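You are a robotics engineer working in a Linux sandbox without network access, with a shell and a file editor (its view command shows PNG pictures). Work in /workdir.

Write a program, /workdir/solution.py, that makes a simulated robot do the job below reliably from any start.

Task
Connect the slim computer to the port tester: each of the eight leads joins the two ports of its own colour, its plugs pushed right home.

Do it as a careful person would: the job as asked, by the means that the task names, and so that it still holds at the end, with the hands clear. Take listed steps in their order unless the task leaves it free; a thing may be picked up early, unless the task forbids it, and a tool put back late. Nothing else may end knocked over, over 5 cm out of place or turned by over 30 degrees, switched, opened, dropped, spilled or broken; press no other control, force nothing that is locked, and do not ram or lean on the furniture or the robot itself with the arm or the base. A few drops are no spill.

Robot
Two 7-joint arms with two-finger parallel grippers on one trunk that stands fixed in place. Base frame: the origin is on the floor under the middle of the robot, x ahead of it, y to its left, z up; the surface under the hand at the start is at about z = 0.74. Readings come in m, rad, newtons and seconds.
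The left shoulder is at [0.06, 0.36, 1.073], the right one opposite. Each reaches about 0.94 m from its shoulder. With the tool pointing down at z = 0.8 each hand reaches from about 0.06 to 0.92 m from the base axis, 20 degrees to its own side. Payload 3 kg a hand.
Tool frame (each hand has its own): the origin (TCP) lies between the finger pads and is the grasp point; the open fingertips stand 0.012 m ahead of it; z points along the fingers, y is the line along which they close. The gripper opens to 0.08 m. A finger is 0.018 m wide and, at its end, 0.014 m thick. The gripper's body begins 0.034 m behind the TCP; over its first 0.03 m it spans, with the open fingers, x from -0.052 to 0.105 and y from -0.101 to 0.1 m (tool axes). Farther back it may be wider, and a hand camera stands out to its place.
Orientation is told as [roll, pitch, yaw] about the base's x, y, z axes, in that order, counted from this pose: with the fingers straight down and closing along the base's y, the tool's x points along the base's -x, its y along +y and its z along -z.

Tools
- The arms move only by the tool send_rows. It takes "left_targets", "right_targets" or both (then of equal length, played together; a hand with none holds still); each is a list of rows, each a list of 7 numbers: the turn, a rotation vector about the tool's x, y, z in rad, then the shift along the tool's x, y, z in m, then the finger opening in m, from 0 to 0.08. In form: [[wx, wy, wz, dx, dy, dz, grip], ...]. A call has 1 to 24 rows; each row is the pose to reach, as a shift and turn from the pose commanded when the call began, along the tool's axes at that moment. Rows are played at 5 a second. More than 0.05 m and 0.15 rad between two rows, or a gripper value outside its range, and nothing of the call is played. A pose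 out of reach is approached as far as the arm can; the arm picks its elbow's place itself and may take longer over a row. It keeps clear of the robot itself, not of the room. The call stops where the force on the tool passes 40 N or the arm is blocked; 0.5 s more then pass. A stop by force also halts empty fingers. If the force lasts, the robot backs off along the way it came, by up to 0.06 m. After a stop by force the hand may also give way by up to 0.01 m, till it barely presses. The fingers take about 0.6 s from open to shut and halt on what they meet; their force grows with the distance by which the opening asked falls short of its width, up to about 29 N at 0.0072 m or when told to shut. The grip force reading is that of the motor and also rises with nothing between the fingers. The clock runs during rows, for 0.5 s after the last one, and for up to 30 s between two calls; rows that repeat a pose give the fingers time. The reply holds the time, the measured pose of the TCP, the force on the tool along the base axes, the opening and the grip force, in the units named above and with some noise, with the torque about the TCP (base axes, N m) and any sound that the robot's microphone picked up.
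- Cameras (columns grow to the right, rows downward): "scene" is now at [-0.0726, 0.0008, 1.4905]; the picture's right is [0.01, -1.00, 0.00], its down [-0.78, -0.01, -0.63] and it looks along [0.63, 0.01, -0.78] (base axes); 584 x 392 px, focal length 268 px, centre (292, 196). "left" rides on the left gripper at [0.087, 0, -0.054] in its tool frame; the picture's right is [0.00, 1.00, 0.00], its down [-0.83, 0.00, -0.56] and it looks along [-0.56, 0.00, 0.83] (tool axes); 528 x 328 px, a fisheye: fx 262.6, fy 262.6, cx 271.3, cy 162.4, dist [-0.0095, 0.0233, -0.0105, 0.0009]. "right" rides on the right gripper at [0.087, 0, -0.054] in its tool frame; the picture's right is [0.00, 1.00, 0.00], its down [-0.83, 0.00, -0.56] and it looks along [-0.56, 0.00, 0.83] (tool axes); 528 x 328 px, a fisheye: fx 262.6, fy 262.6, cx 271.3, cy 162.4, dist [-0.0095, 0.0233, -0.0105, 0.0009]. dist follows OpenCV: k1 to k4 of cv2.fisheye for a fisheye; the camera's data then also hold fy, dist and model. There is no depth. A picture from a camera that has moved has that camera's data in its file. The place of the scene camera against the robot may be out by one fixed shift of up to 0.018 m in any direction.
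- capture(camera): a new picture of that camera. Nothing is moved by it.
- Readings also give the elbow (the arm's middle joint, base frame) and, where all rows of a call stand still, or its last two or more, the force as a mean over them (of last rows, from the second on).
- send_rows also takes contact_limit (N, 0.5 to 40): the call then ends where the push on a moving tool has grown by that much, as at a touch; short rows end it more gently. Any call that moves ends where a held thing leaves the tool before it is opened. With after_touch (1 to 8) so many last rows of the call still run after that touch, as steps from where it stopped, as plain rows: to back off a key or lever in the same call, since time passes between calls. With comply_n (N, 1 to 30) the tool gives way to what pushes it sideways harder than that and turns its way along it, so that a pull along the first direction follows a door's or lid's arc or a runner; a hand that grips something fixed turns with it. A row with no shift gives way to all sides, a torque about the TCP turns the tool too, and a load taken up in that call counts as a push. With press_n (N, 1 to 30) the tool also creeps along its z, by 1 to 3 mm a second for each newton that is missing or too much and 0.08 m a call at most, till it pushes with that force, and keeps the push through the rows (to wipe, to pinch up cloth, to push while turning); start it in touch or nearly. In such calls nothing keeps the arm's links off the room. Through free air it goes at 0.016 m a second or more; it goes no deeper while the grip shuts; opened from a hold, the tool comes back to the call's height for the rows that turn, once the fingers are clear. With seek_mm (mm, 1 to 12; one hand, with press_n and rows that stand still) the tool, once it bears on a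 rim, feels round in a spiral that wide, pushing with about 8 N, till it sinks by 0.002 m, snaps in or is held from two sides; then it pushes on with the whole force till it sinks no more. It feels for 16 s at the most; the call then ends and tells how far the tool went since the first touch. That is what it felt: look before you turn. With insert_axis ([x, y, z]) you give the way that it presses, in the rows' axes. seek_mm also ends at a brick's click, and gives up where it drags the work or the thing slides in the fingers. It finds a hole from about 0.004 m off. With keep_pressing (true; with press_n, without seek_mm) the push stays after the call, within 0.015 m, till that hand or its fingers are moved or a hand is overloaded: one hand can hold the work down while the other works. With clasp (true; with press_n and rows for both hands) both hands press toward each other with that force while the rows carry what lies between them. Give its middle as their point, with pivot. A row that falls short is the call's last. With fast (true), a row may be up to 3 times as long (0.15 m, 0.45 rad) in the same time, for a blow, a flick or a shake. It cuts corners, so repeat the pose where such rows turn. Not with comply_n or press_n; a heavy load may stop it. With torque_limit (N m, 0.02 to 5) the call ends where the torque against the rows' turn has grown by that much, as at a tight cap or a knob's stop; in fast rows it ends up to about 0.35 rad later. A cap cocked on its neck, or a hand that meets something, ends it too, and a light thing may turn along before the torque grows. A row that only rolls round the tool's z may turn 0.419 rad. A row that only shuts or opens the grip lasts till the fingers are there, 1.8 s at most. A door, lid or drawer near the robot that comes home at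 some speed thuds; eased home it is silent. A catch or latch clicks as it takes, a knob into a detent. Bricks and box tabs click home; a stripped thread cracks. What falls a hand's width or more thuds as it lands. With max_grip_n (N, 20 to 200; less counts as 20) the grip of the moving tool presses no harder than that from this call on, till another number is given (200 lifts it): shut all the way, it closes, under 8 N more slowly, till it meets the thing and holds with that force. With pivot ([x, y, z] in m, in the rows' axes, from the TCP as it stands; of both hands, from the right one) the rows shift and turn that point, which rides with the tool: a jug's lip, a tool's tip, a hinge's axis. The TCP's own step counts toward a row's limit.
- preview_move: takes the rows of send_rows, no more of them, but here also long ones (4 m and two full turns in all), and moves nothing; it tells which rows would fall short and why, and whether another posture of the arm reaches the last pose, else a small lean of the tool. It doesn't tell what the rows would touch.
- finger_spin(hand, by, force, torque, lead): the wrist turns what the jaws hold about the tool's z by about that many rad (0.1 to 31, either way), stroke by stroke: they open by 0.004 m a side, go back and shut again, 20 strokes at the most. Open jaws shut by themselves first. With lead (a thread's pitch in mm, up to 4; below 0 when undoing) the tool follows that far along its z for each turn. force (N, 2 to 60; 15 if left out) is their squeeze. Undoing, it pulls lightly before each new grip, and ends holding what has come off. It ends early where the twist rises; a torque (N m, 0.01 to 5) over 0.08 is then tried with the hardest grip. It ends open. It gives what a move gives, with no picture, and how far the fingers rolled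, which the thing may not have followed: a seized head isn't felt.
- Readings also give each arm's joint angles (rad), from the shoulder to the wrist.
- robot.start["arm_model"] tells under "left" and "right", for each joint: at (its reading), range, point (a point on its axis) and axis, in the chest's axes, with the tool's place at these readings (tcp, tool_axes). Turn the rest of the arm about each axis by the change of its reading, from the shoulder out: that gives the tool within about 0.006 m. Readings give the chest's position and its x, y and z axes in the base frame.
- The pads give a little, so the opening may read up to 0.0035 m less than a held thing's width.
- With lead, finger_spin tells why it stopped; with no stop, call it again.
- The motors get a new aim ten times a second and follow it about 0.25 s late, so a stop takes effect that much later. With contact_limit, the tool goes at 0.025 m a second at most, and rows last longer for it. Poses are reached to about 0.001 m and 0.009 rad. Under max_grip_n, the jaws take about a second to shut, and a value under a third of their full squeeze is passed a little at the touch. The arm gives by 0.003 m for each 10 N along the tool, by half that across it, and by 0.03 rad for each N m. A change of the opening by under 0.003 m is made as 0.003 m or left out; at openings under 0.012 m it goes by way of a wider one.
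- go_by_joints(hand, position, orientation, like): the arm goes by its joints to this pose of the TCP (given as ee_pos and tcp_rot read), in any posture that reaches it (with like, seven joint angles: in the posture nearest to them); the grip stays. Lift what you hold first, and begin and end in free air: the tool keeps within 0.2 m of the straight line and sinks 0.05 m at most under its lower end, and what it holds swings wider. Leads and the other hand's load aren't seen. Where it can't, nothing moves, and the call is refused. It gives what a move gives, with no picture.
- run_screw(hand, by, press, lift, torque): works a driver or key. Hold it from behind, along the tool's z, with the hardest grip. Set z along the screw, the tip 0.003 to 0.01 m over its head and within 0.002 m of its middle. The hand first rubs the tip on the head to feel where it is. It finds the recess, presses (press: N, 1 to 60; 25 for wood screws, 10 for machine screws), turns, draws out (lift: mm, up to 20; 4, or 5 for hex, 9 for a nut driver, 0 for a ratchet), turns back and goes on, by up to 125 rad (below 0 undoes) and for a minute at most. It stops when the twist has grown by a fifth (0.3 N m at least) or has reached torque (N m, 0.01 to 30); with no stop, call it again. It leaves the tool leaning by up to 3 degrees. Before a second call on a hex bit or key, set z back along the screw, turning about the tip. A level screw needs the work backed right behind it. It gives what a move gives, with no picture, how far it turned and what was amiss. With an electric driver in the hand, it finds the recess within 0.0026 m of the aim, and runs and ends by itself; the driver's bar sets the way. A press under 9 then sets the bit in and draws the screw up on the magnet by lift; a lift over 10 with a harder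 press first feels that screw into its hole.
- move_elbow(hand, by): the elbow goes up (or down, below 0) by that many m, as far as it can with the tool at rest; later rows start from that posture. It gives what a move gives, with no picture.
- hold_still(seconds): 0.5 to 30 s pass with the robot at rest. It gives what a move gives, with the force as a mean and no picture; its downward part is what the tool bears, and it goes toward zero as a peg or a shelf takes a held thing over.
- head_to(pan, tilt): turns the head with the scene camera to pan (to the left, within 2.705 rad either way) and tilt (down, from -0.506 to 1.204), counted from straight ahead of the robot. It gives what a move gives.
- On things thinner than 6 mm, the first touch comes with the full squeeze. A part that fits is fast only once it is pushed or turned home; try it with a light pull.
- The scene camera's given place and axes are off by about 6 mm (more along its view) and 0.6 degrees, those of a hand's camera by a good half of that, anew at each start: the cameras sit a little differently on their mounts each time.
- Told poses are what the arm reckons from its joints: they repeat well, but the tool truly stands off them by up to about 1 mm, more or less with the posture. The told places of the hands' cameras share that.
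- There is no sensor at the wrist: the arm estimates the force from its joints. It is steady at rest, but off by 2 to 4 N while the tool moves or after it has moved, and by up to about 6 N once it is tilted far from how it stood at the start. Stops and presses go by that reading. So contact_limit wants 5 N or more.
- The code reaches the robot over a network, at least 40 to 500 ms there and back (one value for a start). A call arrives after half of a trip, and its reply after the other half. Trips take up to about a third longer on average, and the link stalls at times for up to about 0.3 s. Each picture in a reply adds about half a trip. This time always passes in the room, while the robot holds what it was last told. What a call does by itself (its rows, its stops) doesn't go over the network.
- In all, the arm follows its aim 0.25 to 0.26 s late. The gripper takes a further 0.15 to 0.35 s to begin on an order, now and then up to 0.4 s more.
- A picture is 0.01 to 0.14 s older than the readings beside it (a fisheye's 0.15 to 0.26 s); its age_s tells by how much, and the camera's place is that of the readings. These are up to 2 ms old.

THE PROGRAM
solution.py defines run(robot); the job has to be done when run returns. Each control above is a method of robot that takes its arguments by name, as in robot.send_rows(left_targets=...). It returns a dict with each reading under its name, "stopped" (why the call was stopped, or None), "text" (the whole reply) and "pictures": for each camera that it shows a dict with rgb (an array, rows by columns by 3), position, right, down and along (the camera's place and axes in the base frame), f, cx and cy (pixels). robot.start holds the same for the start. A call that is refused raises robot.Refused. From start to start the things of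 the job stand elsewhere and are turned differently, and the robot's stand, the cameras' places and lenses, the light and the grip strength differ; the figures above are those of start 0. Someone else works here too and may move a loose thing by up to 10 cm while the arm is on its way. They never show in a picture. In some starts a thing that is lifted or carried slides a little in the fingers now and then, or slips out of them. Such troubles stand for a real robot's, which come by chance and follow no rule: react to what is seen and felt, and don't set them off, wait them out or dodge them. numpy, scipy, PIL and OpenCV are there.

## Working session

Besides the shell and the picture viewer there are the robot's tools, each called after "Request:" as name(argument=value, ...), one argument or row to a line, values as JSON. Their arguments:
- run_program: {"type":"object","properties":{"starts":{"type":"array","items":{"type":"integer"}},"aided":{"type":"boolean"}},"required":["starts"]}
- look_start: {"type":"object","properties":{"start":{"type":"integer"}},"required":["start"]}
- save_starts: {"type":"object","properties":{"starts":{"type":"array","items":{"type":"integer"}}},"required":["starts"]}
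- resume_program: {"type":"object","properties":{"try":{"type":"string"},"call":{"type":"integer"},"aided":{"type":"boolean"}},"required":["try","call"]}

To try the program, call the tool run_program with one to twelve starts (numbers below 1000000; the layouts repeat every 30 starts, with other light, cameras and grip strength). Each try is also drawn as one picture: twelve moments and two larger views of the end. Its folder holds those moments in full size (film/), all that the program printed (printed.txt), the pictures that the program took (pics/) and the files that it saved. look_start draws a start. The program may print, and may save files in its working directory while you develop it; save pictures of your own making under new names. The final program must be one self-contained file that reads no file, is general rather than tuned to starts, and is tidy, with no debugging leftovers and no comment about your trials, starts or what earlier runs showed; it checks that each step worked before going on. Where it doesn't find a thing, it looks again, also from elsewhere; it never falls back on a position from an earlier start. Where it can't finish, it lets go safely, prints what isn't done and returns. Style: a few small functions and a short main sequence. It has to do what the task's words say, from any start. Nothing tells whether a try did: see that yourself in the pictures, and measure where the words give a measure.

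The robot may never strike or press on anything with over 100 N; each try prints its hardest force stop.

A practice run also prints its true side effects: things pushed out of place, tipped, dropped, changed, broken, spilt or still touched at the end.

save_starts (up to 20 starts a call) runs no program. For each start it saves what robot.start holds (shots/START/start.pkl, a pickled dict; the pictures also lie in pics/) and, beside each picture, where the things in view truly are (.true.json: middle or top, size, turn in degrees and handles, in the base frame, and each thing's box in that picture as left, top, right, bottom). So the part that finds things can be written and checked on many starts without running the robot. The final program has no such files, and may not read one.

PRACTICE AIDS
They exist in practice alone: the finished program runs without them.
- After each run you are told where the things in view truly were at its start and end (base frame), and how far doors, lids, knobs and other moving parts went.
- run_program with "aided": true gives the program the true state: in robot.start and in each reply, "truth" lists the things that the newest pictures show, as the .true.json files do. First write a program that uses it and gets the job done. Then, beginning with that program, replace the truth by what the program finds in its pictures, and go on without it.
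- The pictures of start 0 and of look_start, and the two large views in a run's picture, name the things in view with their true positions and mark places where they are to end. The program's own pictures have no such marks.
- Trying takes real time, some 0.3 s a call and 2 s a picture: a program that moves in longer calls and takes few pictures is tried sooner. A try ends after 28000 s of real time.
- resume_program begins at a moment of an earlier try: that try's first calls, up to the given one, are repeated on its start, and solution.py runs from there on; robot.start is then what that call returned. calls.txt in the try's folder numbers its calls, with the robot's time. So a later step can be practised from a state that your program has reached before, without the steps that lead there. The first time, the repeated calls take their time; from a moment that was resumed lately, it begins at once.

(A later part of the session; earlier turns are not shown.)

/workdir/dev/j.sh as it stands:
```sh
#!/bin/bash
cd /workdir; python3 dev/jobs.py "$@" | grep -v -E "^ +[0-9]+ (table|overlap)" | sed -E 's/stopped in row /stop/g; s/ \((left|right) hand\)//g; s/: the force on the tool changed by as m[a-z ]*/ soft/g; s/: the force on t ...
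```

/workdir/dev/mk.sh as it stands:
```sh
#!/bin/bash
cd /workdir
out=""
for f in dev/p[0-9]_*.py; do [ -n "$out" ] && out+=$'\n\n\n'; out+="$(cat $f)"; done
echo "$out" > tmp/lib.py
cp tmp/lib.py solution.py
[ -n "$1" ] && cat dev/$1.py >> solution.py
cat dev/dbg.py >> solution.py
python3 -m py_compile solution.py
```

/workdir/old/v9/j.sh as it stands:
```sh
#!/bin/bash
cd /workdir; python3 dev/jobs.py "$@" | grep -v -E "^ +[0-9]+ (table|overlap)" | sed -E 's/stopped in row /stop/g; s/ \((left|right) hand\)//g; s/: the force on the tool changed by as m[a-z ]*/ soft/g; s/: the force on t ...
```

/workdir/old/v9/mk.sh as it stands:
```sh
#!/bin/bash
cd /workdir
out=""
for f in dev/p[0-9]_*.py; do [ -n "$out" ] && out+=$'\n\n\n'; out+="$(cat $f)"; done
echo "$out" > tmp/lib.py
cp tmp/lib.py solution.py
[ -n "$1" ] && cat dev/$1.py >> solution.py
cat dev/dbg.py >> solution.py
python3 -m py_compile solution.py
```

```bash
cd /workdir; W=220 dev/j.sh 049_start27 | grep -v covered | head -30; grep -c seat runs/049_start27/log.txt; grep seat runs/049_start27/log.txt | cut -c1-100; grep -E "p22\]   end pink" runs/047_start26/log.txt | cut -c1-150;  grep -E "  end pink" runs/047_start26/log.txt | head -6| cut -c1-150
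```

```text
== 049_start27
11 p6 Lgre insert 0.0: fit0.83 insert(0.0 b21) w8.6
21 p8 Rgre insert 0.0: fit0.72 insert(0.0 b21) w8.6 e-1.0/-0.025 OK-0.1 e-0.3/-0.007 OK-0.2
16
[83 t=1485 p17]    seat left black -0.4 1.0 [117, 117, 116]
[85 t=1487 p18]    seat left red 0.2 0.5 [120, 120, 120]
[87 t=1488 p19]    seat left blue 0.0 0.5 [105, 61, 105]
[89 t=1490 p20]    seat left white 0.2 0.5 [92, 92, 92]
[91 t=1491 p21]    seat left yellow 0.0 1.5 [80, 80, 80]
[93 t=1493 p22]    seat left green 0.0 0.5 [63, 64, 63]
[95 t=1494 p23]    seat left pink -0.4 1.0 [48, 14, 48]
[97 t=1496 p24]    seat left orange 0.0 0.5 [32, 8, 15]
[101 t=1507 p25]    seat right blue 0.6 -2.5 [32, 32, 12]
[103 t=1508 p26]    seat right black 0.0 -1.5 [46, 46, 16]
[105 t=1510 p27]    seat right yellow 0.6 -2.0 [64, 64, 64]
[107 t=1511 p28]    seat right red 0.4 -1.5 [78, 78, 39]
[109 t=1512 p29]    seat right pink 0.4 -1.5 [94, 84, 41]
[111 t=1514 p30]    seat right white -0.6 -1.0 [110, 110, 110]
[113 t=1515 p31]    seat right orange 0.0 -1.0 [123, 122, 123]
[115 t=1517 p32]    seat right green 0.6 -1.0 [118, 118, 118]
[55 t=74 p26]   end pink left 0.75 [-0.152 -0.207 -1.313] move 2.2
[55 t=74 p26]   end pink right 1.5 [-0.167 -0.418 -1.593] move 1.2
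[84 t=137 p36]   end pink left 0.81 [-0.178 -0.03   1.86 ] move 2.2
[84 t=137 p36]   end pink right 1.5 [-0.166 -0.418 -1.543] move 1.2
[108 t=192 p46]   end pink left 0.95 [-0.168  0.156  1.66 ] insert 1.0
[108 t=192 p46]   end pink right 1.5 [-0.167 -0.417 -1.593] insert 0.02
```

View /workdir/runs/049_start27/film.png

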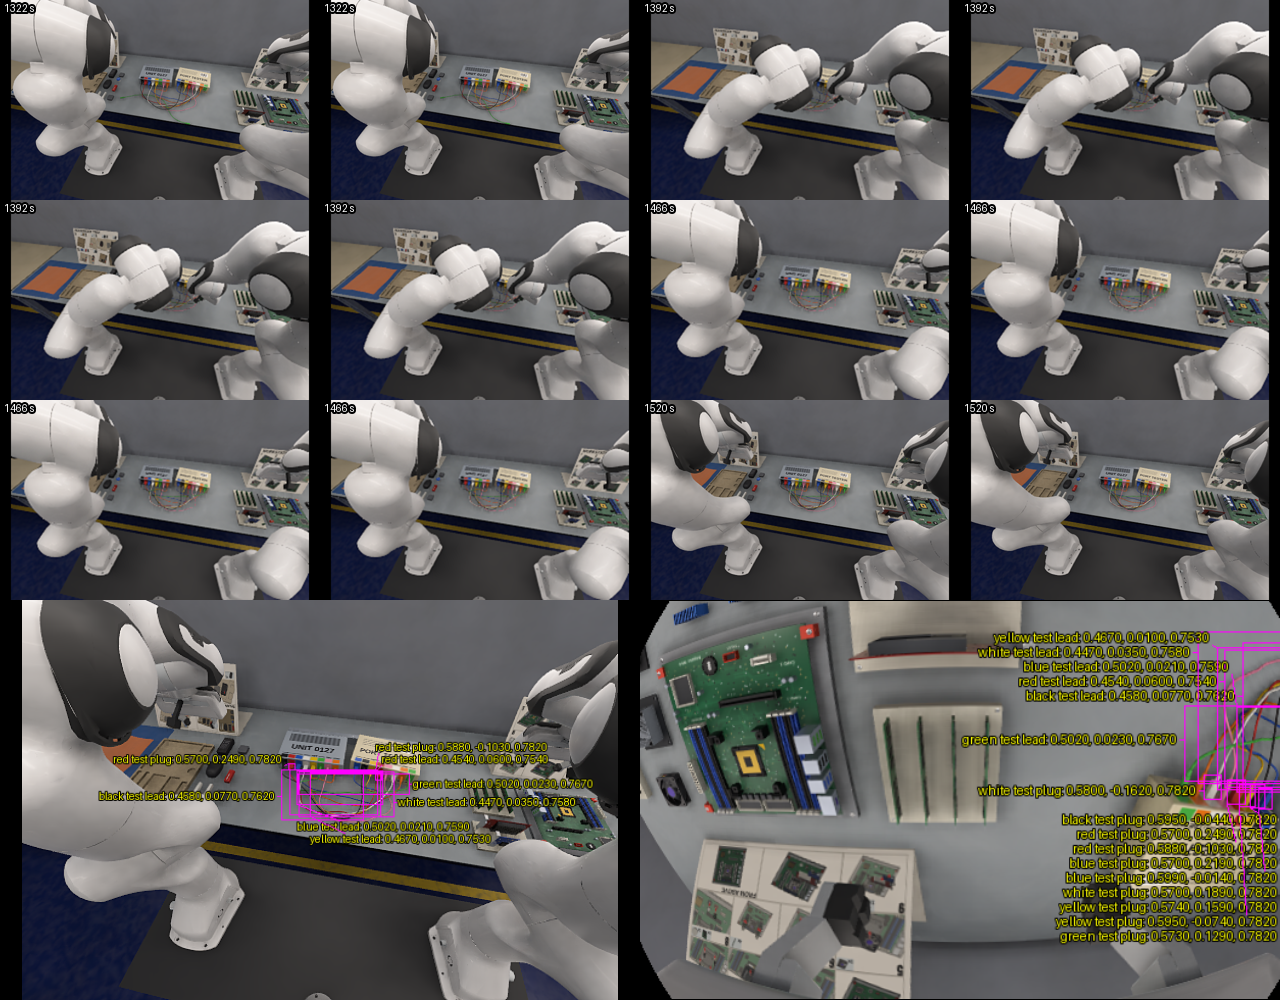

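```bash
cd /workdir; dev/mk.sh e7; tail -3 dev/e7.py; df -h /workdir | tail -1
```

```text
LIMIT, SCENES, RESUME = 60, False, None
/dev/vda        252G   18G   65G  21% /
```

Request:
run_program(
  starts=[270,271,272,273,275,276,278,279,280,281],
)

```text
start 270: the program ran to its end; ended at 1703 s after 765 calls; force stops 0; side effects: none; picture: runs/050_start270/film.png
truly, at the start (base frame, m): black test lead middle [0.322, 0.001, 0.742]; black test plug middle [0.313, 0.305, 0.746], turned 2.0 degrees; black test plug middle [0.331, -0.302, 0.746], turned -178.0 degrees; red test lead middle [0.451, 0.037, 0.744]; red test plug middle [0.427, 0.338, 0.745], turned 5.0 degrees; red test plug middle [0.49, -0.261, 0.746], turned -165.0 degrees; blue test lead middle [0.522, 0.017, 0.742]; blue test plug middle [0.509, 0.319, 0.744], turned 3.0 degrees; blue test plug middle [0.536, -0.285, 0.744], turned -177.0 degrees; white test lead middle [0.349, 0.093, 0.742]; white test plug middle [0.346, 0.395, 0.744], turned 1.0 degrees; white test plug middle [0.352, -0.21, 0.744], turned -179.0 degrees; yellow test lead middle [0.463, -0.037, 0.743]; yellow test plug middle [0.453, 0.266, 0.746], turned 3.0 degrees; yellow test plug middle [0.471, -0.338, 0.746], turned -177.0 degrees; green test lead middle [0.572, 0.007, 0.742]
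truly, at the end (base frame, m): black test lead middle [0.469, 0.115, 0.757]; black test plug middle [0.603, -0.047, 0.783], turned -97.0 degrees; red test lead middle [0.487, 0.045, 0.76]; red test plug middle [0.605, 0.259, 0.782], turned -91.0 degrees; red test plug middle [0.597, -0.107, 0.782], turned -95.0 degrees; blue test lead middle [0.512, 0.047, 0.754]; blue test plug middle [0.604, 0.229, 0.782], turned -93.0 degrees; blue test plug middle [0.607, -0.017, 0.782], turned -96.0 degrees; white test lead middle [0.468, 0.029, 0.759]; white test plug middle [0.602, 0.199, 0.782], turned -93.0 degrees; white test plug middle [0.591, -0.166, 0.782], turned -96.0 degrees; yellow test lead middle [0.497, -0.007, 0.754]; yellow test plug middle [0.603, 0.169, 0.782], turned -94.0 degrees; yellow test plug middle [0.604, -0.077, 0.782], turned -96.0 degrees; green test lead middle [0.503, -0.002, 0.756]; green test plug middle [0.601, 0.139, 0.782], turned -94.0 degrees

start 271: the program ran to its end; ended at 1972 s after 899 calls; force stops 0; side effects: none; picture: runs/050_start271/film.png
truly, at the start (base frame, m): black test lead middle [0.495, 0.061, 0.743]; black test plug middle [0.48, 0.364, 0.746], turned 1.0 degrees; black test plug middle [0.505, -0.24, 0.746], turned -176.0 degrees; red test lead middle [0.559, 0.169, 0.742]; red test plug middle [0.548, 0.471, 0.745], turned 2.0 degrees; red test plug middle [0.572, -0.133, 0.745], turned -178.0 degrees; blue test lead middle [0.672, 0.026, 0.742]; blue test plug middle [0.667, 0.328, 0.744], turned 1.0 degrees; blue test plug middle [0.677, -0.276, 0.744], turned -179.0 degrees; white test lead middle [0.515, 0.132, 0.745]; white test plug middle [0.498, 0.432, 0.744], turned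 1.0 degrees; white test plug middle [0.594, -0.151, 0.751], turned -151.0 degrees; yellow test lead middle [0.604, -0.022, 0.742]; yellow test plug middle [0.602, 0.282, 0.746], turned 0.0 degrees; yellow test plug middle [0.605, -0.325, 0.746], turned -180.0 degrees; green test lead middle [0.737, 0.115, 0.742]
truly, at the end (base frame, m): black test lead middle [0.621, 0.115, 0.761]; black test plug middle [0.735, 0.315, 0.782], turned -82.0 degrees; black test plug middle [0.759, -0.005, 0.783], turned -88.0 degrees; red test lead middle [0.621, 0.114, 0.756]; red test plug middle [0.739, 0.286, 0.782], turned -84.0 degrees; red test plug middle [0.76, -0.064, 0.782], turned -90.0 degrees; blue test lead middle [0.666, 0.069, 0.755]; blue test plug middle [0.742, 0.256, 0.782], turned -84.0 degrees; blue test plug middle [0.759, 0.025, 0.782], turned -88.0 degrees; white test lead middle [0.623, 0.06, 0.757]; white test plug middle [0.745, 0.226, 0.782], turned -84.0 degrees; white test plug middle [0.76, -0.124, 0.782], turned -90.0 degrees; yellow test lead middle [0.643, 0.04, 0.754]; yellow test plug middle [0.752, 0.197, 0.782], turned -84.0 degrees; yellow test plug middle [0.762, -0.035, 0.782], turned -88.0 degrees; green test lead middle [0.658, 0.027, 0.757]

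start 272: the program ran to its end; ended at 1744 s after 770 calls; force stops 0; side effects: none; picture: runs/050_start272/film.png
truly, at the start (base frame, m): black test lead middle [0.325, -0.091, 0.742]; black test plug middle [0.318, 0.212, 0.746], turned 1.0 degrees; black test plug middle [0.333, -0.395, 0.746], turned -179.0 degrees; red test lead middle [0.415, -0.025, 0.743]; red test plug middle [0.413, 0.277, 0.745], turned 0.0 degrees; red test plug middle [0.434, -0.326, 0.746], turned -168.0 degrees; blue test lead middle [0.501, -0.103, 0.742]; blue test plug middle [0.51, 0.199, 0.744], turned -2.0 degrees; blue test plug middle [0.492, -0.406, 0.744], turned 178.0 degrees; white test lead middle [0.353, 0.016, 0.742]; white test plug middle [0.341, 0.318, 0.744], turned 2.0 degrees; white test plug middle [0.365, -0.286, 0.744], turned -178.0 degrees; yellow test lead middle [0.578, -0.178, 0.742]; yellow test plug middle [0.578, 0.125, 0.746], turned 0.0 degrees; yellow test plug middle [0.578, -0.482, 0.746], turned 180.0 degrees; green test lead middle [0.542, 0.01, 0.742]
truly, at the end (base frame, m): black test lead middle [0.463, 0.033, 0.76]; black test plug middle [0.599, 0.214, 0.782], turned -90.0 degrees; black test plug middle [0.599, -0.109, 0.782], turned -98.0 degrees; red test lead middle [0.466, -0.003, 0.756]; red test plug middle [0.6, 0.185, 0.782], turned -90.0 degrees; red test plug middle [0.591, -0.169, 0.782], turned -98.0 degrees; blue test lead middle [0.512, -0.031, 0.76]; blue test plug middle [0.599, 0.154, 0.782], turned -90.0 degrees; blue test plug middle [0.604, -0.078, 0.782], turned -101.0 degrees; white test lead middle [0.458, -0.039, 0.756]; white test plug middle [0.599, 0.124, 0.782], turned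 -90.0 degrees; white test plug middle [0.582, -0.228, 0.782], turned -99.0 degrees; yellow test lead middle [0.468, -0.042, 0.759]; yellow test plug middle [0.602, 0.095, 0.782], turned -91.0 degrees; yellow test plug middle [0.598, -0.14, 0.782], turned -96.0 degrees; green test lead middle [0.483, -0.074, 0.755]

start 273: the program ran to its end; ended at 1843 s after 734 calls; force stops 0; side effects: none; picture: runs/050_start273/film.png
truly, at the start (base frame, m): black test lead middle [0.474, -0.029, 0.743]; black test plug middle [0.495, 0.27, 0.746], turned -1.0 degrees; black test plug middle [0.485, -0.329, 0.746], turned -178.0 degrees; red test lead middle [0.577, -0.011, 0.742]; red test plug middle [0.581, 0.291, 0.745], turned -1.0 degrees; red test plug middle [0.573, -0.314, 0.745], turned 179.0 degrees; blue test lead middle [0.654, -0.047, 0.742]; blue test plug middle [0.66, 0.255, 0.744], turned -1.0 degrees; blue test plug middle [0.649, -0.35, 0.744], turned 179.0 degrees; white test lead middle [0.489, 0.009, 0.742]; white test plug middle [0.465, 0.31, 0.744], turned 6.0 degrees; white test plug middle [0.514, -0.292, 0.744], turned -180.0 degrees; yellow test lead middle [0.693, -0.13, 0.742]; yellow test plug middle [0.729, 0.172, 0.746], turned -7.0 degrees; yellow test plug middle [0.657, -0.431, 0.746], turned 173.0 degrees; green test lead middle [0.749, -0.051, 0.742]
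truly, at the end (base frame, m): black test lead middle [0.62, 0.035, 0.761]; black test plug middle [0.759, 0.225, 0.782], turned -91.0 degrees; black test plug middle [0.741, -0.098, 0.782], turned -88.0 degrees; red test lead middle [0.628, -0.001, 0.757]; red test plug middle [0.76, 0.195, 0.782], turned -90.0 degrees; red test plug middle [0.744, -0.158, 0.782], turned -87.0 degrees; blue test lead middle [0.667, -0.017, 0.756]; blue test plug middle [0.759, 0.165, 0.782], turned -90.0 degrees; blue test plug middle [0.74, -0.068, 0.782], turned -87.0 degrees; white test lead middle [0.62, -0.034, 0.762]; white test plug middle [0.759, 0.135, 0.782], turned -90.0 degrees; white test plug middle [0.746, -0.218, 0.782], turned -88.0 degrees; yellow test lead middle [0.659, -0.058, 0.759]; yellow test plug middle [0.762, 0.105, 0.782], turned -90.0 degrees; yellow test plug middle [0.746, -0.128, 0.782], turned -86.0 degrees; green test lead middle [0.649, -0.063, 0.754]

start 275: the program ran to its end; ended at 2799 s after 1231 calls; force stops 0; side effects: none; picture: runs/050_start275/film.png
truly, at the start (base frame, m): black test lead middle [0.316, -0.015, 0.742]; black test plug middle [0.312, 0.289, 0.746], turned 1.0 degrees; black test plug middle [0.319, -0.319, 0.746], turned -179.0 degrees; red test lead middle [0.397, 0.177, 0.743]; red test plug middle [0.376, 0.478, 0.745], turned 4.0 degrees; red test plug middle [0.454, -0.115, 0.746], turned -155.0 degrees; blue test lead middle [0.545, 0.159, 0.744]; blue test plug middle [0.561, 0.46, 0.744], turned -4.0 degrees; blue test plug middle [0.516, -0.141, 0.744], turned 170.0 degrees; white test lead middle [0.349, 0.126, 0.742]; white test plug middle [0.328, 0.428, 0.744],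 turned 4.0 degrees; white test plug middle [0.37, -0.175, 0.744], turned -176.0 degrees; yellow test lead middle [0.549, -0.018, 0.742]; yellow test plug middle [0.558, 0.283, 0.746], turned 4.0 degrees; yellow test plug middle [0.526, -0.32, 0.746], turned 176.0 degrees; green test lead middle [0.585, 0.066, 0.742]
truly, at the end (base frame, m): black test lead middle [0.496, 0.114, 0.757]; black test plug middle [0.609, 0.0, 0.782], turned -89.0 degrees; red test lead middle [0.523, 0.078, 0.77]; red test plug middle [0.61, 0.295, 0.782], turned -90.0 degrees; red test plug middle [0.61, -0.059, 0.783], turned -90.0 degrees; blue test lead middle [0.503, 0.109, 0.752]; blue test plug middle [0.61, 0.265, 0.782], turned -91.0 degrees; blue test plug middle [0.61, 0.029, 0.782], turned -86.0 degrees; white test lead middle [0.481, 0.047, 0.759]; white test plug middle [0.61, 0.235, 0.782], turned -90.0 degrees; white test plug middle [0.61, -0.119, 0.781], turned -90.0 degrees; yellow test lead middle [0.484, 0.041, 0.754]; yellow test plug middle [0.613, 0.205, 0.782], turned -89.0 degrees; yellow test plug middle [0.613, -0.029, 0.782], turned -91.0 degrees; green test lead middle [0.513, 0.024, 0.765]; green test plug middle [0.612, 0.175, 0.782], turned -90.0 degrees

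start 276: the program ran to its end; ended at 1633 s after 782 calls; force stops 0; side effects: none; picture: runs/050_start276/film.png
truly, at the start (base frame, m): black test lead middle [0.445, -0.103, 0.743]; black test plug middle [0.44, 0.198, 0.746], turned 1.0 degrees; black test plug middle [0.467, -0.403, 0.746], turned -178.0 degrees; red test lead middle [0.528, 0.005, 0.742]; red test plug middle [0.537, 0.308, 0.745], turned -2.0 degrees; red test plug middle [0.518, -0.297, 0.745], turned 178.0 degrees; blue test lead middle [0.656, -0.088, 0.742]; blue test plug middle [0.618, 0.211, 0.744], turned 9.0 degrees; blue test plug middle [0.698, -0.386, 0.744], turned -174.0 degrees; white test lead middle [0.448, 0.03, 0.743]; white test plug middle [0.446, 0.332, 0.744], turned 2.0 degrees; white test plug middle [0.47, -0.27, 0.745], turned -166.0 degrees; yellow test lead middle [0.607, -0.073, 0.742]; yellow test plug middle [0.568, 0.227, 0.746], turned 8.0 degrees; yellow test plug middle [0.646, -0.373, 0.746], turned -172.0 degrees; green test lead middle [0.664, -0.001, 0.743]
truly, at the end (base frame, m): black test lead middle [0.556, 0.013, 0.755]; black test plug middle [0.672, 0.217, 0.782], turned -81.0 degrees; black test plug middle [0.692, -0.107, 0.782], turned -87.0 degrees; red test lead middle [0.564, -0.003, 0.756]; red test plug middle [0.677, 0.188, 0.782], turned -82.0 degrees; red test plug middle [0.696, -0.167, 0.782], turned -87.0 degrees; blue test lead middle [0.61, -0.039, 0.758]; blue test plug middle [0.681, 0.158, 0.782], turned -82.0 degrees; blue test plug middle [0.691, -0.078, 0.782], turned -84.0 degrees; white test lead middle [0.585, -0.024, 0.762]; white test plug middle [0.685, 0.128, 0.782], turned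 98.0 degrees; white test plug middle [0.699, -0.227, 0.782], turned 93.0 degrees; yellow test lead middle [0.603, -0.052, 0.758]; yellow test plug middle [0.692, 0.099, 0.782], turned -82.0 degrees; yellow test plug middle [0.697, -0.138, 0.782], turned -85.0 degrees; green test lead middle [0.611, -0.076, 0.754]

start 278: the program ran to its end; ended at 1774 s after 792 calls; force stops 0; side effects: none; picture: runs/050_start278/film.png
truly, at the start (base frame, m): black test lead middle [0.496, 0.045, 0.744]; black test plug middle [0.493, 0.346, 0.746], turned 6.0 degrees; black test plug middle [0.487, -0.254, 0.746], turned -175.0 degrees; red test lead middle [0.562, 0.148, 0.742]; red test plug middle [0.538, 0.449, 0.745], turned 5.0 degrees; red test plug middle [0.586, -0.154, 0.745], turned -175.0 degrees; blue test lead middle [0.666, 0.109, 0.742]; blue test plug middle [0.678, 0.411, 0.744], turned -2.0 degrees; blue test plug middle [0.654, -0.194, 0.744], turned 178.0 degrees; white test lead middle [0.498, 0.123, 0.743]; white test plug middle [0.479, 0.422, 0.744], turned -3.0 degrees; white test plug middle [0.509, -0.176, 0.744], turned 175.0 degrees; yellow test lead middle [0.694, -0.041, 0.743]; yellow test plug middle [0.727, 0.259, 0.746], turned -12.0 degrees; yellow test plug middle [0.664, -0.342, 0.746], turned 174.0 degrees; green test lead middle [0.701, 0.175, 0.743]
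truly, at the end (base frame, m): black test lead middle [0.628, 0.12, 0.766]; black test plug middle [0.738, 0.33, 0.782], turned -87.0 degrees; black test plug middle [0.736, -0.007, 0.782], turned -86.0 degrees; red test lead middle [0.625, 0.111, 0.757]; red test plug middle [0.74, 0.3, 0.782], turned -87.0 degrees; red test plug middle [0.742, -0.067, 0.782], turned -86.0 degrees; blue test lead middle [0.63, 0.106, 0.754]; blue test plug middle [0.742, 0.27, 0.782], turned -88.0 degrees; blue test plug middle [0.735, 0.023, 0.782], turned -85.0 degrees; white test lead middle [0.63, 0.084, 0.763]; white test plug middle [0.744, 0.24, 0.782], turned -87.0 degrees; white test plug middle [0.747, -0.127, 0.782], turned -86.0 degrees; yellow test lead middle [0.645, 0.048, 0.756]; yellow test plug middle [0.748, 0.211, 0.782], turned -88.0 degrees; yellow test plug middle [0.742, -0.037, 0.782], turned -84.0 degrees; green test lead middle [0.64, 0.029, 0.76]

start 279: the program ran to its end; ended at 1678 s after 774 calls; force stops 0; side effects: none; picture: runs/050_start279/film.png
truly, at the start (base frame, m): black test lead middle [0.474, 0.053, 0.742]; black test plug middle [0.465, 0.357, 0.746], turned 2.0 degrees; black test plug middle [0.483, -0.251, 0.746], turned -178.0 degrees; red test lead middle [0.617, 0.057, 0.743]; red test plug middle [0.583, 0.357, 0.745], turned 6.0 degrees; red test plug middle [0.645, -0.243, 0.745], turned -174.0 degrees; blue test lead middle [0.688, 0.01, 0.742]; blue test plug middle [0.666, 0.312, 0.744], turned 5.0 degrees; blue test plug middle [0.711, -0.291, 0.744], turned -176.0 degrees; white test lead middle [0.503, 0.123, 0.742]; white test plug middle [0.493, 0.425, 0.744], turned 2.0 degrees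; white test plug middle [0.513, -0.18, 0.744], turned -178.0 degrees; yellow test lead middle [0.621, -0.011, 0.742]; yellow test plug middle [0.62, 0.29, 0.746], turned 1.0 degrees; yellow test plug middle [0.621, -0.313, 0.746], turned -180.0 degrees; green test lead middle [0.695, 0.157, 0.743]
truly, at the end (base frame, m): black test lead middle [0.592, 0.142, 0.758]; black test plug middle [0.712, 0.332, 0.782], turned -89.0 degrees; black test plug middle [0.739, -0.001, 0.782], turned -88.0 degrees; red test lead middle [0.612, 0.091, 0.757]; red test plug middle [0.713, 0.302, 0.782], turned -89.0 degrees; red test plug middle [0.741, -0.061, 0.782], turned -87.0 degrees; blue test lead middle [0.634, 0.085, 0.756]; blue test plug middle [0.713, 0.272, 0.782], turned -89.0 degrees; blue test plug middle [0.739, 0.03, 0.782], turned -90.0 degrees; white test lead middle [0.598, 0.063, 0.759]; white test plug middle [0.714, 0.241, 0.782], turned -89.0 degrees; white test plug middle [0.743, -0.12, 0.782], turned -89.0 degrees; yellow test lead middle [0.62, 0.056, 0.755]; yellow test plug middle [0.717, 0.212, 0.782], turned -89.0 degrees; yellow test plug middle [0.744, -0.031, 0.782], turned -87.0 degrees; green test lead middle [0.63, 0.035, 0.76]

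start 280: the program ran to its end; ended at 1772 s after 799 calls; force stops 0; side effects: none; picture: runs/050_start280/film.png
truly, at the start (base frame, m): black test lead middle [0.395, -0.147, 0.743]; black test plug middle [0.335, 0.15, 0.746], turned 16.0 degrees; black test plug middle [0.434, -0.447, 0.746], turned -172.0 degrees; red test lead middle [0.433, 0.007, 0.742]; red test plug middle [0.443, 0.309, 0.745], turned -2.0 degrees; red test plug middle [0.439, -0.295, 0.745], turned -173.0 degrees; blue test lead middle [0.517, -0.105, 0.742]; blue test plug middle [0.515, 0.198, 0.744], turned 0.0 degrees; blue test plug middle [0.52, -0.407, 0.744], turned -180.0 degrees; white test lead middle [0.365, 0.016, 0.743]; white test plug middle [0.36, 0.307, 0.744], turned 16.0 degrees; white test plug middle [0.357, -0.279, 0.744], turned 179.0 degrees; yellow test lead middle [0.467, -0.067, 0.742]; yellow test plug middle [0.452, 0.236, 0.746], turned 3.0 degrees; yellow test plug middle [0.482, -0.37, 0.746], turned -177.0 degrees; green test lead middle [0.566, 0.033, 0.742]
truly, at the end (base frame, m): black test lead middle [0.459, 0.018, 0.757]; black test plug middle [0.589, 0.205, 0.782], turned -85.0 degrees; black test plug middle [0.593, -0.108, 0.782], turned -100.0 degrees; red test lead middle [0.468, -0.001, 0.757]; red test plug middle [0.592, 0.176, 0.782], turned -85.0 degrees; red test plug middle [0.583, -0.167, 0.782], turned -100.0 degrees; blue test lead middle [0.51, -0.042, 0.756]; blue test plug middle [0.595, 0.146, 0.782], turned -85.0 degrees; blue test plug middle [0.599, -0.079, 0.782], turned -100.0 degrees; white test lead middle [0.458, -0.028, 0.756]; white test plug middle [0.598, 0.116, 0.782],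 turned -85.0 degrees; white test plug middle [0.573, -0.226, 0.782], turned -100.0 degrees; yellow test lead middle [0.501, -0.069, 0.758]; yellow test plug middle [0.603, 0.087, 0.782], turned -86.0 degrees; yellow test plug middle [0.591, -0.138, 0.782], turned -101.0 degrees; green test lead middle [0.484, -0.07, 0.756]

start 281: the program ran to its end; ended at 1586 s after 754 calls; force stops 0; side effects: none; picture: runs/050_start281/film.png
truly, at the start (base frame, m): black test lead middle [0.42, 0.009, 0.742]; black test plug middle [0.43, 0.313, 0.746], turned -2.0 degrees; black test plug middle [0.411, -0.294, 0.746], turned 178.0 degrees; red test lead middle [0.528, 0.066, 0.742]; red test plug middle [0.541, 0.369, 0.745], turned -2.0 degrees; red test plug middle [0.515, -0.236, 0.745], turned 178.0 degrees; blue test lead middle [0.618, 0.001, 0.743]; blue test plug middle [0.614, 0.302, 0.744], turned 0.0 degrees; blue test plug middle [0.627, -0.302, 0.744], turned -179.0 degrees; white test lead middle [0.47, 0.054, 0.742]; white test plug middle [0.492, 0.353, 0.744], turned -2.0 degrees; white test plug middle [0.448, -0.242, 0.744], turned -170.0 degrees; yellow test lead middle [0.56, -0.047, 0.742]; yellow test plug middle [0.569, 0.256, 0.746], turned -2.0 degrees; yellow test plug middle [0.551, -0.35, 0.746], turned 178.0 degrees; green test lead middle [0.653, 0.03, 0.743]
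truly, at the end (base frame, m): black test lead middle [0.555, 0.061, 0.762]; black test plug middle [0.664, 0.267, 0.782], turned -81.0 degrees; black test plug middle [0.696, -0.054, 0.782], turned -92.0 degrees; red test lead middle [0.558, 0.055, 0.756]; red test plug middle [0.67, 0.238, 0.782], turned -82.0 degrees; red test plug middle [0.694, -0.114, 0.782], turned -93.0 degrees; blue test lead middle [0.578, 0.029, 0.755]; blue test plug middle [0.674, 0.208, 0.782], turned -82.0 degrees; blue test plug middle [0.698, -0.025, 0.782], turned -90.0 degrees; white test lead middle [0.553, 0.005, 0.756]; white test plug middle [0.679, 0.178, 0.782], turned -81.0 degrees; white test plug middle [0.691, -0.174, 0.782], turned -92.0 degrees; yellow test lead middle [0.571, 0.002, 0.756]; yellow test plug middle [0.686, 0.15, 0.782], turned -82.0 degrees; yellow test plug middle [0.698, -0.085, 0.782], turned -90.0 degrees; green test lead middle [0.583, -0.021, 0.756]
```

```bash
cd /workdir; for r in runs/050_*; do echo "$r seats=$(grep -c ' seat ' $r/log.txt) bad=$(grep -E 'Not plugged|Stopped' $r/log.txt $r/printed.txt| wc -l) thud=$(grep -c thud $r/log.txt) pop=$(grep -c -w pop $r/log.txt) TAUT=$(grep -c TAUT $r/log.txt) CAUGHT=$(grep -c CAUGHT $r/log.txt) PRESS=$(grep -c PRESS $r/log.txt) jobs=$(grep -c JOB $r/log.txt) maxgap=$(grep ' seat ' $r/log.txt | tail -16 | awk '{print $7}' | sort -g | tail -1)"; done; W=200 dev/j.sh 050_start275 | grep -v covered
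```

```text
runs/050_start270 seats=16 bad=0 thud=0 pop=0 TAUT=0 CAUGHT=0 PRESS=0 jobs=21 maxgap=0.8
runs/050_start271 seats=16 bad=0 thud=0 pop=0 TAUT=1 CAUGHT=0 PRESS=0 jobs=26 maxgap=0.6
runs/050_start272 seats=16 bad=0 thud=0 pop=0 TAUT=0 CAUGHT=0 PRESS=0 jobs=21 maxgap=1.0
runs/050_start273 seats=16 bad=0 thud=0 pop=0 TAUT=0 CAUGHT=0 PRESS=0 jobs=21 maxgap=0.8
runs/050_start275 seats=16 bad=0 thud=0 pop=0 TAUT=1 CAUGHT=0 PRESS=0 jobs=36 maxgap=1.0
runs/050_start276 seats=16 bad=0 thud=0 pop=0 TAUT=0 CAUGHT=0 PRESS=0 jobs=21 maxgap=1.0
runs/050_start278 seats=16 bad=0 thud=0 pop=0 TAUT=0 CAUGHT=0 PRESS=0 jobs=23 maxgap=0.8
runs/050_start279 seats=16 bad=0 thud=0 pop=0 TAUT=0 CAUGHT=0 PRESS=0 jobs=23 maxgap=0.8
runs/050_start280 seats=16 bad=0 thud=0 pop=0 TAUT=0 CAUGHT=0 PRESS=0 jobs=20 maxgap=0.4
runs/050_start281 seats=16 bad=0 thud=0 pop=0 TAUT=0 CAUGHT=0 PRESS=0 jobs=21 maxgap=0.8
== 050_start275
   20 left 5.6 blaredbluwhiyelgrepinora [0.6231 0.2201 0.7813 0.0002 0.0002 0.002] 0.2 [1. 1. 1. 1. 1. 1. 1. 1.]
   39 right 4.6 blublayelredpinwhioragre [0.6211 -0.0727 0.7823 -0.0028 -0.0002 -0.0196] 0.17 [1. 1. 1. 1. 1. 0.5 1. 1.]
50 p22 Rblu rake 1.8: fit0.9 rake(1.8 b22) len0.037
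72 p30 Lyel rake 3.01: fit0.87 rake(3.01 b19 p-0.30) len0.067
94 p38 Rora comb 3.24: len0.1
111 p44 Lgre move 1.38: fit0.83 move(1.52 b1) w8.7 put
134 p50 Rgre rake 2.0: fit0.82 rake(2.0 b17 p-0.33) len0.102
155 p58 Lyel insert 1.0: fit0.88 insert(1.0 b21) w14.3
165 p60 Ryel insert 0.0: fit0.88 insert(0.0 b21) w14.3 e-0.1/-0.006 OK0.2 e0.4/-0.009 OK0.1
230 p72 Rora move 2.93: fit0.6 NOWAY
250 p82 Rora move 4.81: fit0.59 move(3.15 b6) dn3.0
270 p89 Rora move 3.98: fit0.81 move(3.98 b1) dn2.0 w8.9 put
293 p95 Rblu move 1.35: fit0.82 move(1.35 b6) w15.3 put
316 p101 Rblu move 2.0: fit0.9 up[0.4, 4.2] move(2.0 b23) w15.3 put
338 p107 Rblu move 2.86: fit0.9 up[-0.1, 4.4] move(2.86 b27) w15.3 put
361 p113 Lblu move 1.48: fit0.89 move(1.48 b1 p0.17) w15.1 put
382 p119 Lblu insert 0.89: fit0.9 insert(0.09 b16) w15.3
391 p121 Rblu insert 0.0: fit0.9 up[-0.6, 3.9] insert(0.0 b23) w15.3 e-1.0/-0.003 OK0.1 e1.0/0.01 x-8.7 ~ x-4.8 ~ OK-0.1
471 p131 Rred insert 1.3: fit0.91 insert(1.21 b39) <stop7 soft> dn5.9 <stop7 soft> dn4.4
   490 SLIDE 0.075
 r0.0 w0.0
510 p141 Lbla insert 0.71: fit0.88 insert(0.71 b41) r6.0 w6.0
522 p143 Rbla insert 0.0: fit0.87 insert(0.0 b25) w10.8 e-0.0/0.109 OK0.6 e-0.2/0.21 OK0.5
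580 p151 Lpin move 2.38: fit0.77 move(2.38 b1) w8.8 put
602 p157 Rred tug 4.26: tug 0.003
634 p167 Rwhi insert 1.0: fit0.82 insert(1.0 b23) <stop7 soft> dn1.7 w15.0
644 p169 Lwhi insert 0.21: fit0.86 insert(0.21 b39) r5.9 w5.9 e1.3/-0.016 OK0.3 e-0.3/-0.023 OK0.5
709 p181 Rora insert 0.8: fit0.82 up[0.5, 6.4] insert(0.8 b20) w9.1
719 p183 Lora insert 0.0: fit0.84 insert(0.0 b21) dn1.1 w8.8 e0.8/0.102 OK0.1 e-0.3/-0.039 OK-0.1
779 p191 Rred move 4.2: fit0.84 up[2.8, 2.7] move(4.2 b23) dn2.3 w20.6 <stop13 soft> TAUT put
803 p198 Rred move 5.0: fit0.82 up[3.7, 8.1] move(5.0 b23) w19.2 <stop4 soft> put
826 p204 Lred insert 3.21: fit0.86 up[1.4, 2.3] insert(3.21 b39) <stop6 soft> dn5.8 <stop7 soft> dn5.3
   844 SLIDE 0.075
 r0.0 w0.0
863 p214 Lgre insert 3.0: fit0.79 insert(3.0 b21) w8.8
872 p216 Rgre insert 1.71: fit0.81 insert(1.71 b37) r6.2 w6.2 e-0.7/0.021 OK0.0 e1.4/0.077 ~ x0.2 regrip 0.0093 regrip2 0.0093 w9.2 <right far> BOXr174[3.1, -1.5, -0.2, 25.6] e0.5/-0.013 OK-1.6
986 p227 Lpin insert 0.0: fit0.8 insert(0.09 b25) w8.8
996 p229 Rpin insert 0.0: fit0.79 insert(0.0 b21) w8.8 e-0.5/0.019 ~ OK0.7 e-0.1/0.127 OK-0.0
1059 p237 Lred insert 1.01: fit0.91 move(1.2 b23) w19.2 put
1084 p243 Lred insert 1.41: fit0.9 move(2.0 b23) w19.2 put
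1109 p249 Lred insert 1.81: fit0.9 insert(2.06 b39) r5.9 w5.9
1121 p251 Rred insert 1.01: fit0.91 insert(1.61 b27) w19.2 e-1.4/0.003 OK1.0 regrip 0.0104 regrip2 0.0104 r5.9 w5.9 e-0.8/0.006 ~ OK0.2 [seat right blue 1.0 -3.5 [32, 9, 11]] [seat right pink 1.0 -1.0
```

```bash
cd /workdir; W=200 dev/j.sh 050_start276 | grep -v covered; grep -E "pushed .* white|seat .* white" runs/050_start276/log.txt; W=200 dev/j.sh 050_start271 | grep -v covered
```

```text
== 050_start276
   20 left 5.0 blaredbluwhiyelgrepinora [0.7005 0.1151 0.7809 0.0021 -0.0005 0.1414] 0.18 [1. 1. 1. 1. 1. 1. 1. 1.]
   39 right 5.3 blublayelredpinwhioragre [0.7101 -0.1814 0.7817 0.0019 -0.0011 0.0488] 0.15 [1. 1. 1. 1. 1. 0.9 1. 1.]
50 p22 Rora move 1.2: fit0.82 move(1.2 b21) w8.7 put
73 p28 Rora move 2.0: fit0.84 move(2.16 b28) w8.7 put
95 p34 Rgre rake 1.8: fit0.81 rake(1.8 b19 p-0.31) len0.087
117 p42 Lblu rake 3.8: fit0.88 rake(3.8 b18 p-0.16) len0.064
139 p50 Lora insert 0.0: fit0.83 insert(0.0 b21) w8.7
148 p52 Rora insert 0.0: fit0.83 insert(0.24 b28) w8.7 e-0.8/0.047 OK0.5 e0.0/0.006 OK1.2
208 p60 Lblu insert 0.71: fit0.89 insert(0.71 b39) r5.4 r5.4 w5.4
223 p62 Rblu insert 0.0: fit0.91 insert(0.0 b23) w15.0 e-1.5/-0.014 ~ OK1.3 e0.0/-0.01 OK0.1
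280 p70 Rgre insert 1.0: fit0.81 insert(1.0 b21) w8.4
290 p72 Lgre insert 0.0: fit0.81 insert(0.0 b21) w8.7 e-0.5/-0.025 OK1.0 e-0.9/0.043 OK0.6
351 p80 Lyel insert 1.98: fit0.88 insert(1.71 b37) r5.4 r5.4 w5.4
366 p82 Ryel insert 0.0: fit0.9 insert(0.0 b21) w14.1 e-1.3/0.006 ~ OK0.8 e-1.1/0.002 OK0.6
427 p90 Lbla insert 0.0: fit0.85 insert(0.03 b21) w11.1
437 p92 Rbla insert 0.0: fit0.87 insert(0.0 b25) w10.5 e-0.2/0.077 OK0.7 e-0.5/-0.02 OK0.9
493 p100 Lred move 1.35: fit0.91 move(1.35 b6) w19.2 put
515 p106 Lpin insert 0.0: fit0.78 insert(0.0 b21) w8.4
525 p108 Rpin insert 0.0: fit0.79 insert(0.03 b21) w8.7 e-1.0/0.028 OK0.7 e0.2/-0.008 OK1.1
585 p116 Lwhi insert 0.21: fit0.75 insert(0.49 b39) r5.4 r5.4 w5.4
601 p118 Rwhi insert 0.12: fit0.87 insert(0.0 b23) w15.0 e-1.1/0.03 ~ OK0.9 e0.5/0.003 OK0.2
658 p126 Lred insert 0.26: fit0.91 insert(0.21 b39) r5.7 w5.7
669 p128 Rred insert 0.21: fit0.91 insert(0.81 b27) w19.2 e-1.4/-0.002 OK0.6 regrip 0.0102 regrip2 0.0102 r5.4 r5.4 w5.4 e-1.0/-0.002 OK0.6 [seat right blue 1.0 -3.0 [29, 29, 7]]
[629 t=1325 p121] pushed left white (0, 0) 0.9 {'snap'}
[647 t=1370 p122] pushed right white (0, 0) 0.2 {'snap'}
[756 t=1604 p142]    seat left white 0.2 0.0 [93, 47, 93]
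[777 t=1626 p152]    seat right white 0.2 -0.5 [107, 54, 46]
== 050_start271
   20 left 4.9 blaredbluwhiyelgrepinora [0.7558 0.2103 0.7857 0.0038 0.0172 0.1427] 0.23 [1. 1. 1. 0.9 1. 1. 1. 1.]
   39 right 4.6 blublayelredpinwhioragre [0.7723 -0.0795 0.7822 0.0028 0.0068 0.0038] 0.25 [1. 1. 0.9 0.9 1. 0.4 1. 1.]
 <stop16 soft>
   52 shoved [-27.4 2.2 -2.9] [0.2 0.4 -0.2]
 BOXl238[8.7, 7.3, 0.3, -66.0]
60 p26 Lgre move 2.71: fit0.81 move(3.15 b37 p0.50) r5.0 r5.9 w5.9 <stop4 LOST> TAUT
   77 PEELED 0.0 [0.7 0.3 0.]
 BOXl212[-2.6, -3.8, -0.1, 22.6]
88 p34 Lgre move 3.51: fit0.82 move(3.63 b37 p0.50) r5.8 w5.8
   101 PEELED 0.0054 [-0.1 -0.2 0.2]
 put BOXl246[-3.0, -2.5, -4.2, 14.4]
120 p45 Rgre rake 1.8: fit0.81 rake(1.8 b9 p-0.18) len0.059
142 p53 Rgre move 2.2: fit0.83 move(2.2 b21) w8.5 put
164 p59 Lblu rake 3.8: fit0.89 rake(3.8 b16 p-0.16) len0.054
185 p67 Lgre rake 1.8: fit0.79 rake(1.8 b1) len0.047 <stop5 soft>
206 p75 Rora move 2.2: fit0.83 move(2.2 b21) w8.5 put
229 p81 Rora insert 1.0: fit0.81 up[0.8, 5.1] insert(1.0 b21) w8.6
239 p83 Lora insert 0.0: fit0.82 insert(0.0 b21) w8.5 e-0.4/-0.03 OK1.1 e-0.6/-0.053 OK1.6
301 p91 Rgre insert 1.0: fit0.81 insert(1.0 b21) w8.5
311 p93 Lgre insert 0.0: fit0.81 insert(0.2 b17) w8.6 e0.2/-0.014 OK1.2 e-0.5/-0.059 ~ OK0.4
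375 p101 Lyel insert 0.06: fit0.87 insert(0.1 b25) w14.2
384 p103 Ryel insert 0.0: fit0.89 insert(0.0 b21) w14.2 e-0.8/0.005 OK-0.1 e-0.0/-0.001 ~ OK1.1
444 p111 Rblu insert 0.1: fit0.89 insert(0.07 b24 p-0.11) w15.0
454 p113 Lblu insert 0.0: fit0.89 insert(0.0 b23) w15.2 e0.5/-0.001 OK1.4 e-0.3/-0.004 ~ OK-0.1
507 p121 Rred insert 1.21: fit0.74 up[2.3, 0.9] insert(1.44 b39) <stop6 soft> dn7.6 <stop6 soft> dn4.1
   524 SLIDE 0.075
 r0.0 w0.0
544 p131 Lwhi insert 0.21: fit0.86 insert(0.21 b39) r5.8 w5.8
555 p133 Rwhi insert 0.0: fit0.82 up[3.0, 2.6] insert(0.0 b23) w14.9 e-0.3/-0.02 OK0.3 e-1.2/-0.011 OK0.5
610 p141 Rred insert 1.11: fit0.89 move(1.2 b23) w19.2 put
635 p147 Rred move 2.0: fit0.88 move(2.51 b1) w19.2 put
658 p153 Rred insert 1.41: fit0.9 insert(1.5 b39) r5.8 w5.8
670 p155 Lred insert 0.21: fit0.9 insert(0.37 b39) r5.9 w5.9 e0.7/-0.01 ~ OK0.9 e-0.9/0.004 OK0.5
727 p163 Lpin insert 1.0: fit0.78 insert(1.0 b21) w8.6
736 p165 Rpin insert 0.0: fit0.8 insert(0.0 b21) w8.6 e0.7/-0.091 OK0.9 e1.5/-0.009 ~ OK1.2
797 p173 Lbla insert 0.21: fit0.88 insert(0.21 b41) r6.1 w6.1
808 p175 Rbla insert 0.0: fit0.88 insert(0.0 b25) w10.9 e-0.9/0.095 OK3.3 e0.6/-0.047 OK1.8 BOXl196[1.5, 0.9, -0.4, -15.1]
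```

```bash
cd /workdir; find runs/050_start276 -maxdepth 1 -type f ! -name '*.jpg' ! -name '*.png' | head; find runs/050_start276/film -type f | head -20; grep -l -E "turned" -r runs/050_start276 --include=*.txt --include=*.json | head -3
```

```text
runs/050_start276/log.txt
runs/050_start276/calls.txt
runs/050_start276/solution.py
runs/050_start276/pics.pkl
runs/050_start276/printed.txt
runs/050_start276/film/07_772s.png
runs/050_start276/film/03_173s.png
runs/050_start276/film/11_1633s.png
runs/050_start276/film/06_557s.png
runs/050_start276/film/09_1254s.png
runs/050_start276/film/04_276s.png
runs/050_start276/film/08_1005s.png
runs/050_start276/film/10_1466s.png
runs/050_start276/film/00_0s.png
runs/050_start276/film/01_38s.png
runs/050_start276/film/02_79s.png
runs/050_start276/film/05_401s.png
```

```bash
cd /workdir; grep -E "pushed .*\(-0.0015, 0\)" runs/0[345]*/log.txt | cut -c1-140; echo; grep -h -E "pushed " runs/04[4-9]*/log.txt runs/05*/log.txt | awk '{print $6, ($0 ~ /snap/) ? "snap" : "no"}' | sort | uniq -c
```

```text
runs/033_start94/log.txt:[498 t=770 p130] pushed left blue (-0.0015, 0) -9.6 
runs/033_start95/log.txt:[946 t=1472 p207] pushed left blue (-0.0015, 0) -0.1 heard: snap
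runs/034_start92/log.txt:[664 t=986 p132] pushed left red (-0.0015, 0) -8.1 
runs/037_start100/log.txt:[735 t=1152 p118] pushed right green (-0.0015, 0) -0.1 set()
runs/037_start100/log.txt:[1190 t=1866 p176] pushed right green (-0.0015, 0) -0.4 set()
runs/037_start100/log.txt:[1564 t=2453 p231] pushed right green (-0.0015, 0) -13.0 set()
runs/037_start100/log.txt:[1814 t=2808 p264] pushed right green (-0.0015, 0) -0.5 set()
runs/037_start100/log.txt:[1928 t=2955 p272] pushed right green (-0.0015, 0) -0.3 set()
runs/037_start129/log.txt:[520 t=929 p123] pushed left pink (-0.0015, 0) -1.3 set()
runs/038_start160/log.txt:[602 t=1230 p124] pushed right red (-0.0015, 0) -9.0 set()
runs/039_start100/log.txt:[1715 t=3511 p507] pushed right yellow (-0.0015, 0) -15.6 set()
runs/039_start101/log.txt:[1748 t=3922 p473] pushed left orange (-0.0015, 0) -16.0 set()
runs/039_start101/log.txt:[1813 t=4064 p481] pushed left orange (-0.0015, 0) -14.9 set()
runs/039_start101/log.txt:[1906 t=4277 p498] pushed left orange (-0.0015, 0) -15.4 set()
runs/039_start120/log.txt:[1013 t=2077 p246] pushed right red (-0.0015, 0) -8.7 set()
runs/039_start125/log.txt:[951 t=2066 p275] pushed left red (-0.0015, 0) -8.4 set()
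runs/039_start126/log.txt:[1803 t=3721 p548] pushed left white (-0.0015, 0) -9.0 set()
runs/042_start14/log.txt:[214 t=350 p53] pushed right blue (-0.0015, 0) 0.6 {'snap'}
runs/042_start16/log.txt:[1845 t=4239 p531] pushed right red (-0.0015, 0) 0.8 set()
runs/044_start184/log.txt:[550 t=1241 p157] pushed right blue (-0.0015, 0) 2.2 {'snap'}
runs/044_start45/log.txt:[338 t=569 p79] pushed right orange (-0.0015, 0) -5.0 set()
runs/044_start47/log.txt:[505 t=965 p113] pushed left orange (-0.0015, 0) -5.2 set()
runs/044_start47/log.txt:[597 t=1110 p121] pushed left orange (-0.0015, 0) -4.4 set()
runs/044_start47/log.txt:[691 t=1255 p129] pushed left orange (-0.0015, 0) -12.1 set()
runs/044_start47/log.txt:[838 t=1522 p144] pushed left orange (-0.0015, 0) -1.2 {'pop'}
runs/044_start47/log.txt:[958 t=1701 p152] pushed left orange (-0.0015, 0) -0.6 {'pop'}
runs/045_start20/log.txt:[1193 t=3091 p385] pushed left white (-0.0015, 0) -9.6 set()
runs/045_start21/log.txt:[581 t=1270 p136] pushed left blue (-0.0015, 0) -8.1 set()
runs/047_start244/log.txt:[741 t=1649 p161] pushed right orange (-0.0015, 0) 2.1 {'snap'}
runs/047_start28/log.txt:[701 t=1562 p142] pushed left red (-0.0015, 0) -9.6 set()

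      1 black no
     81 black snap
     20 blue no
     83 blue snap
      2 green no
     76 green snap
     37 orange no
     78 orange snap
      2 pink no
     79 pink snap
     12 red no
     80 red snap
      8 white no
     80 white snap
      3 yellow no
     80 yellow snap
```

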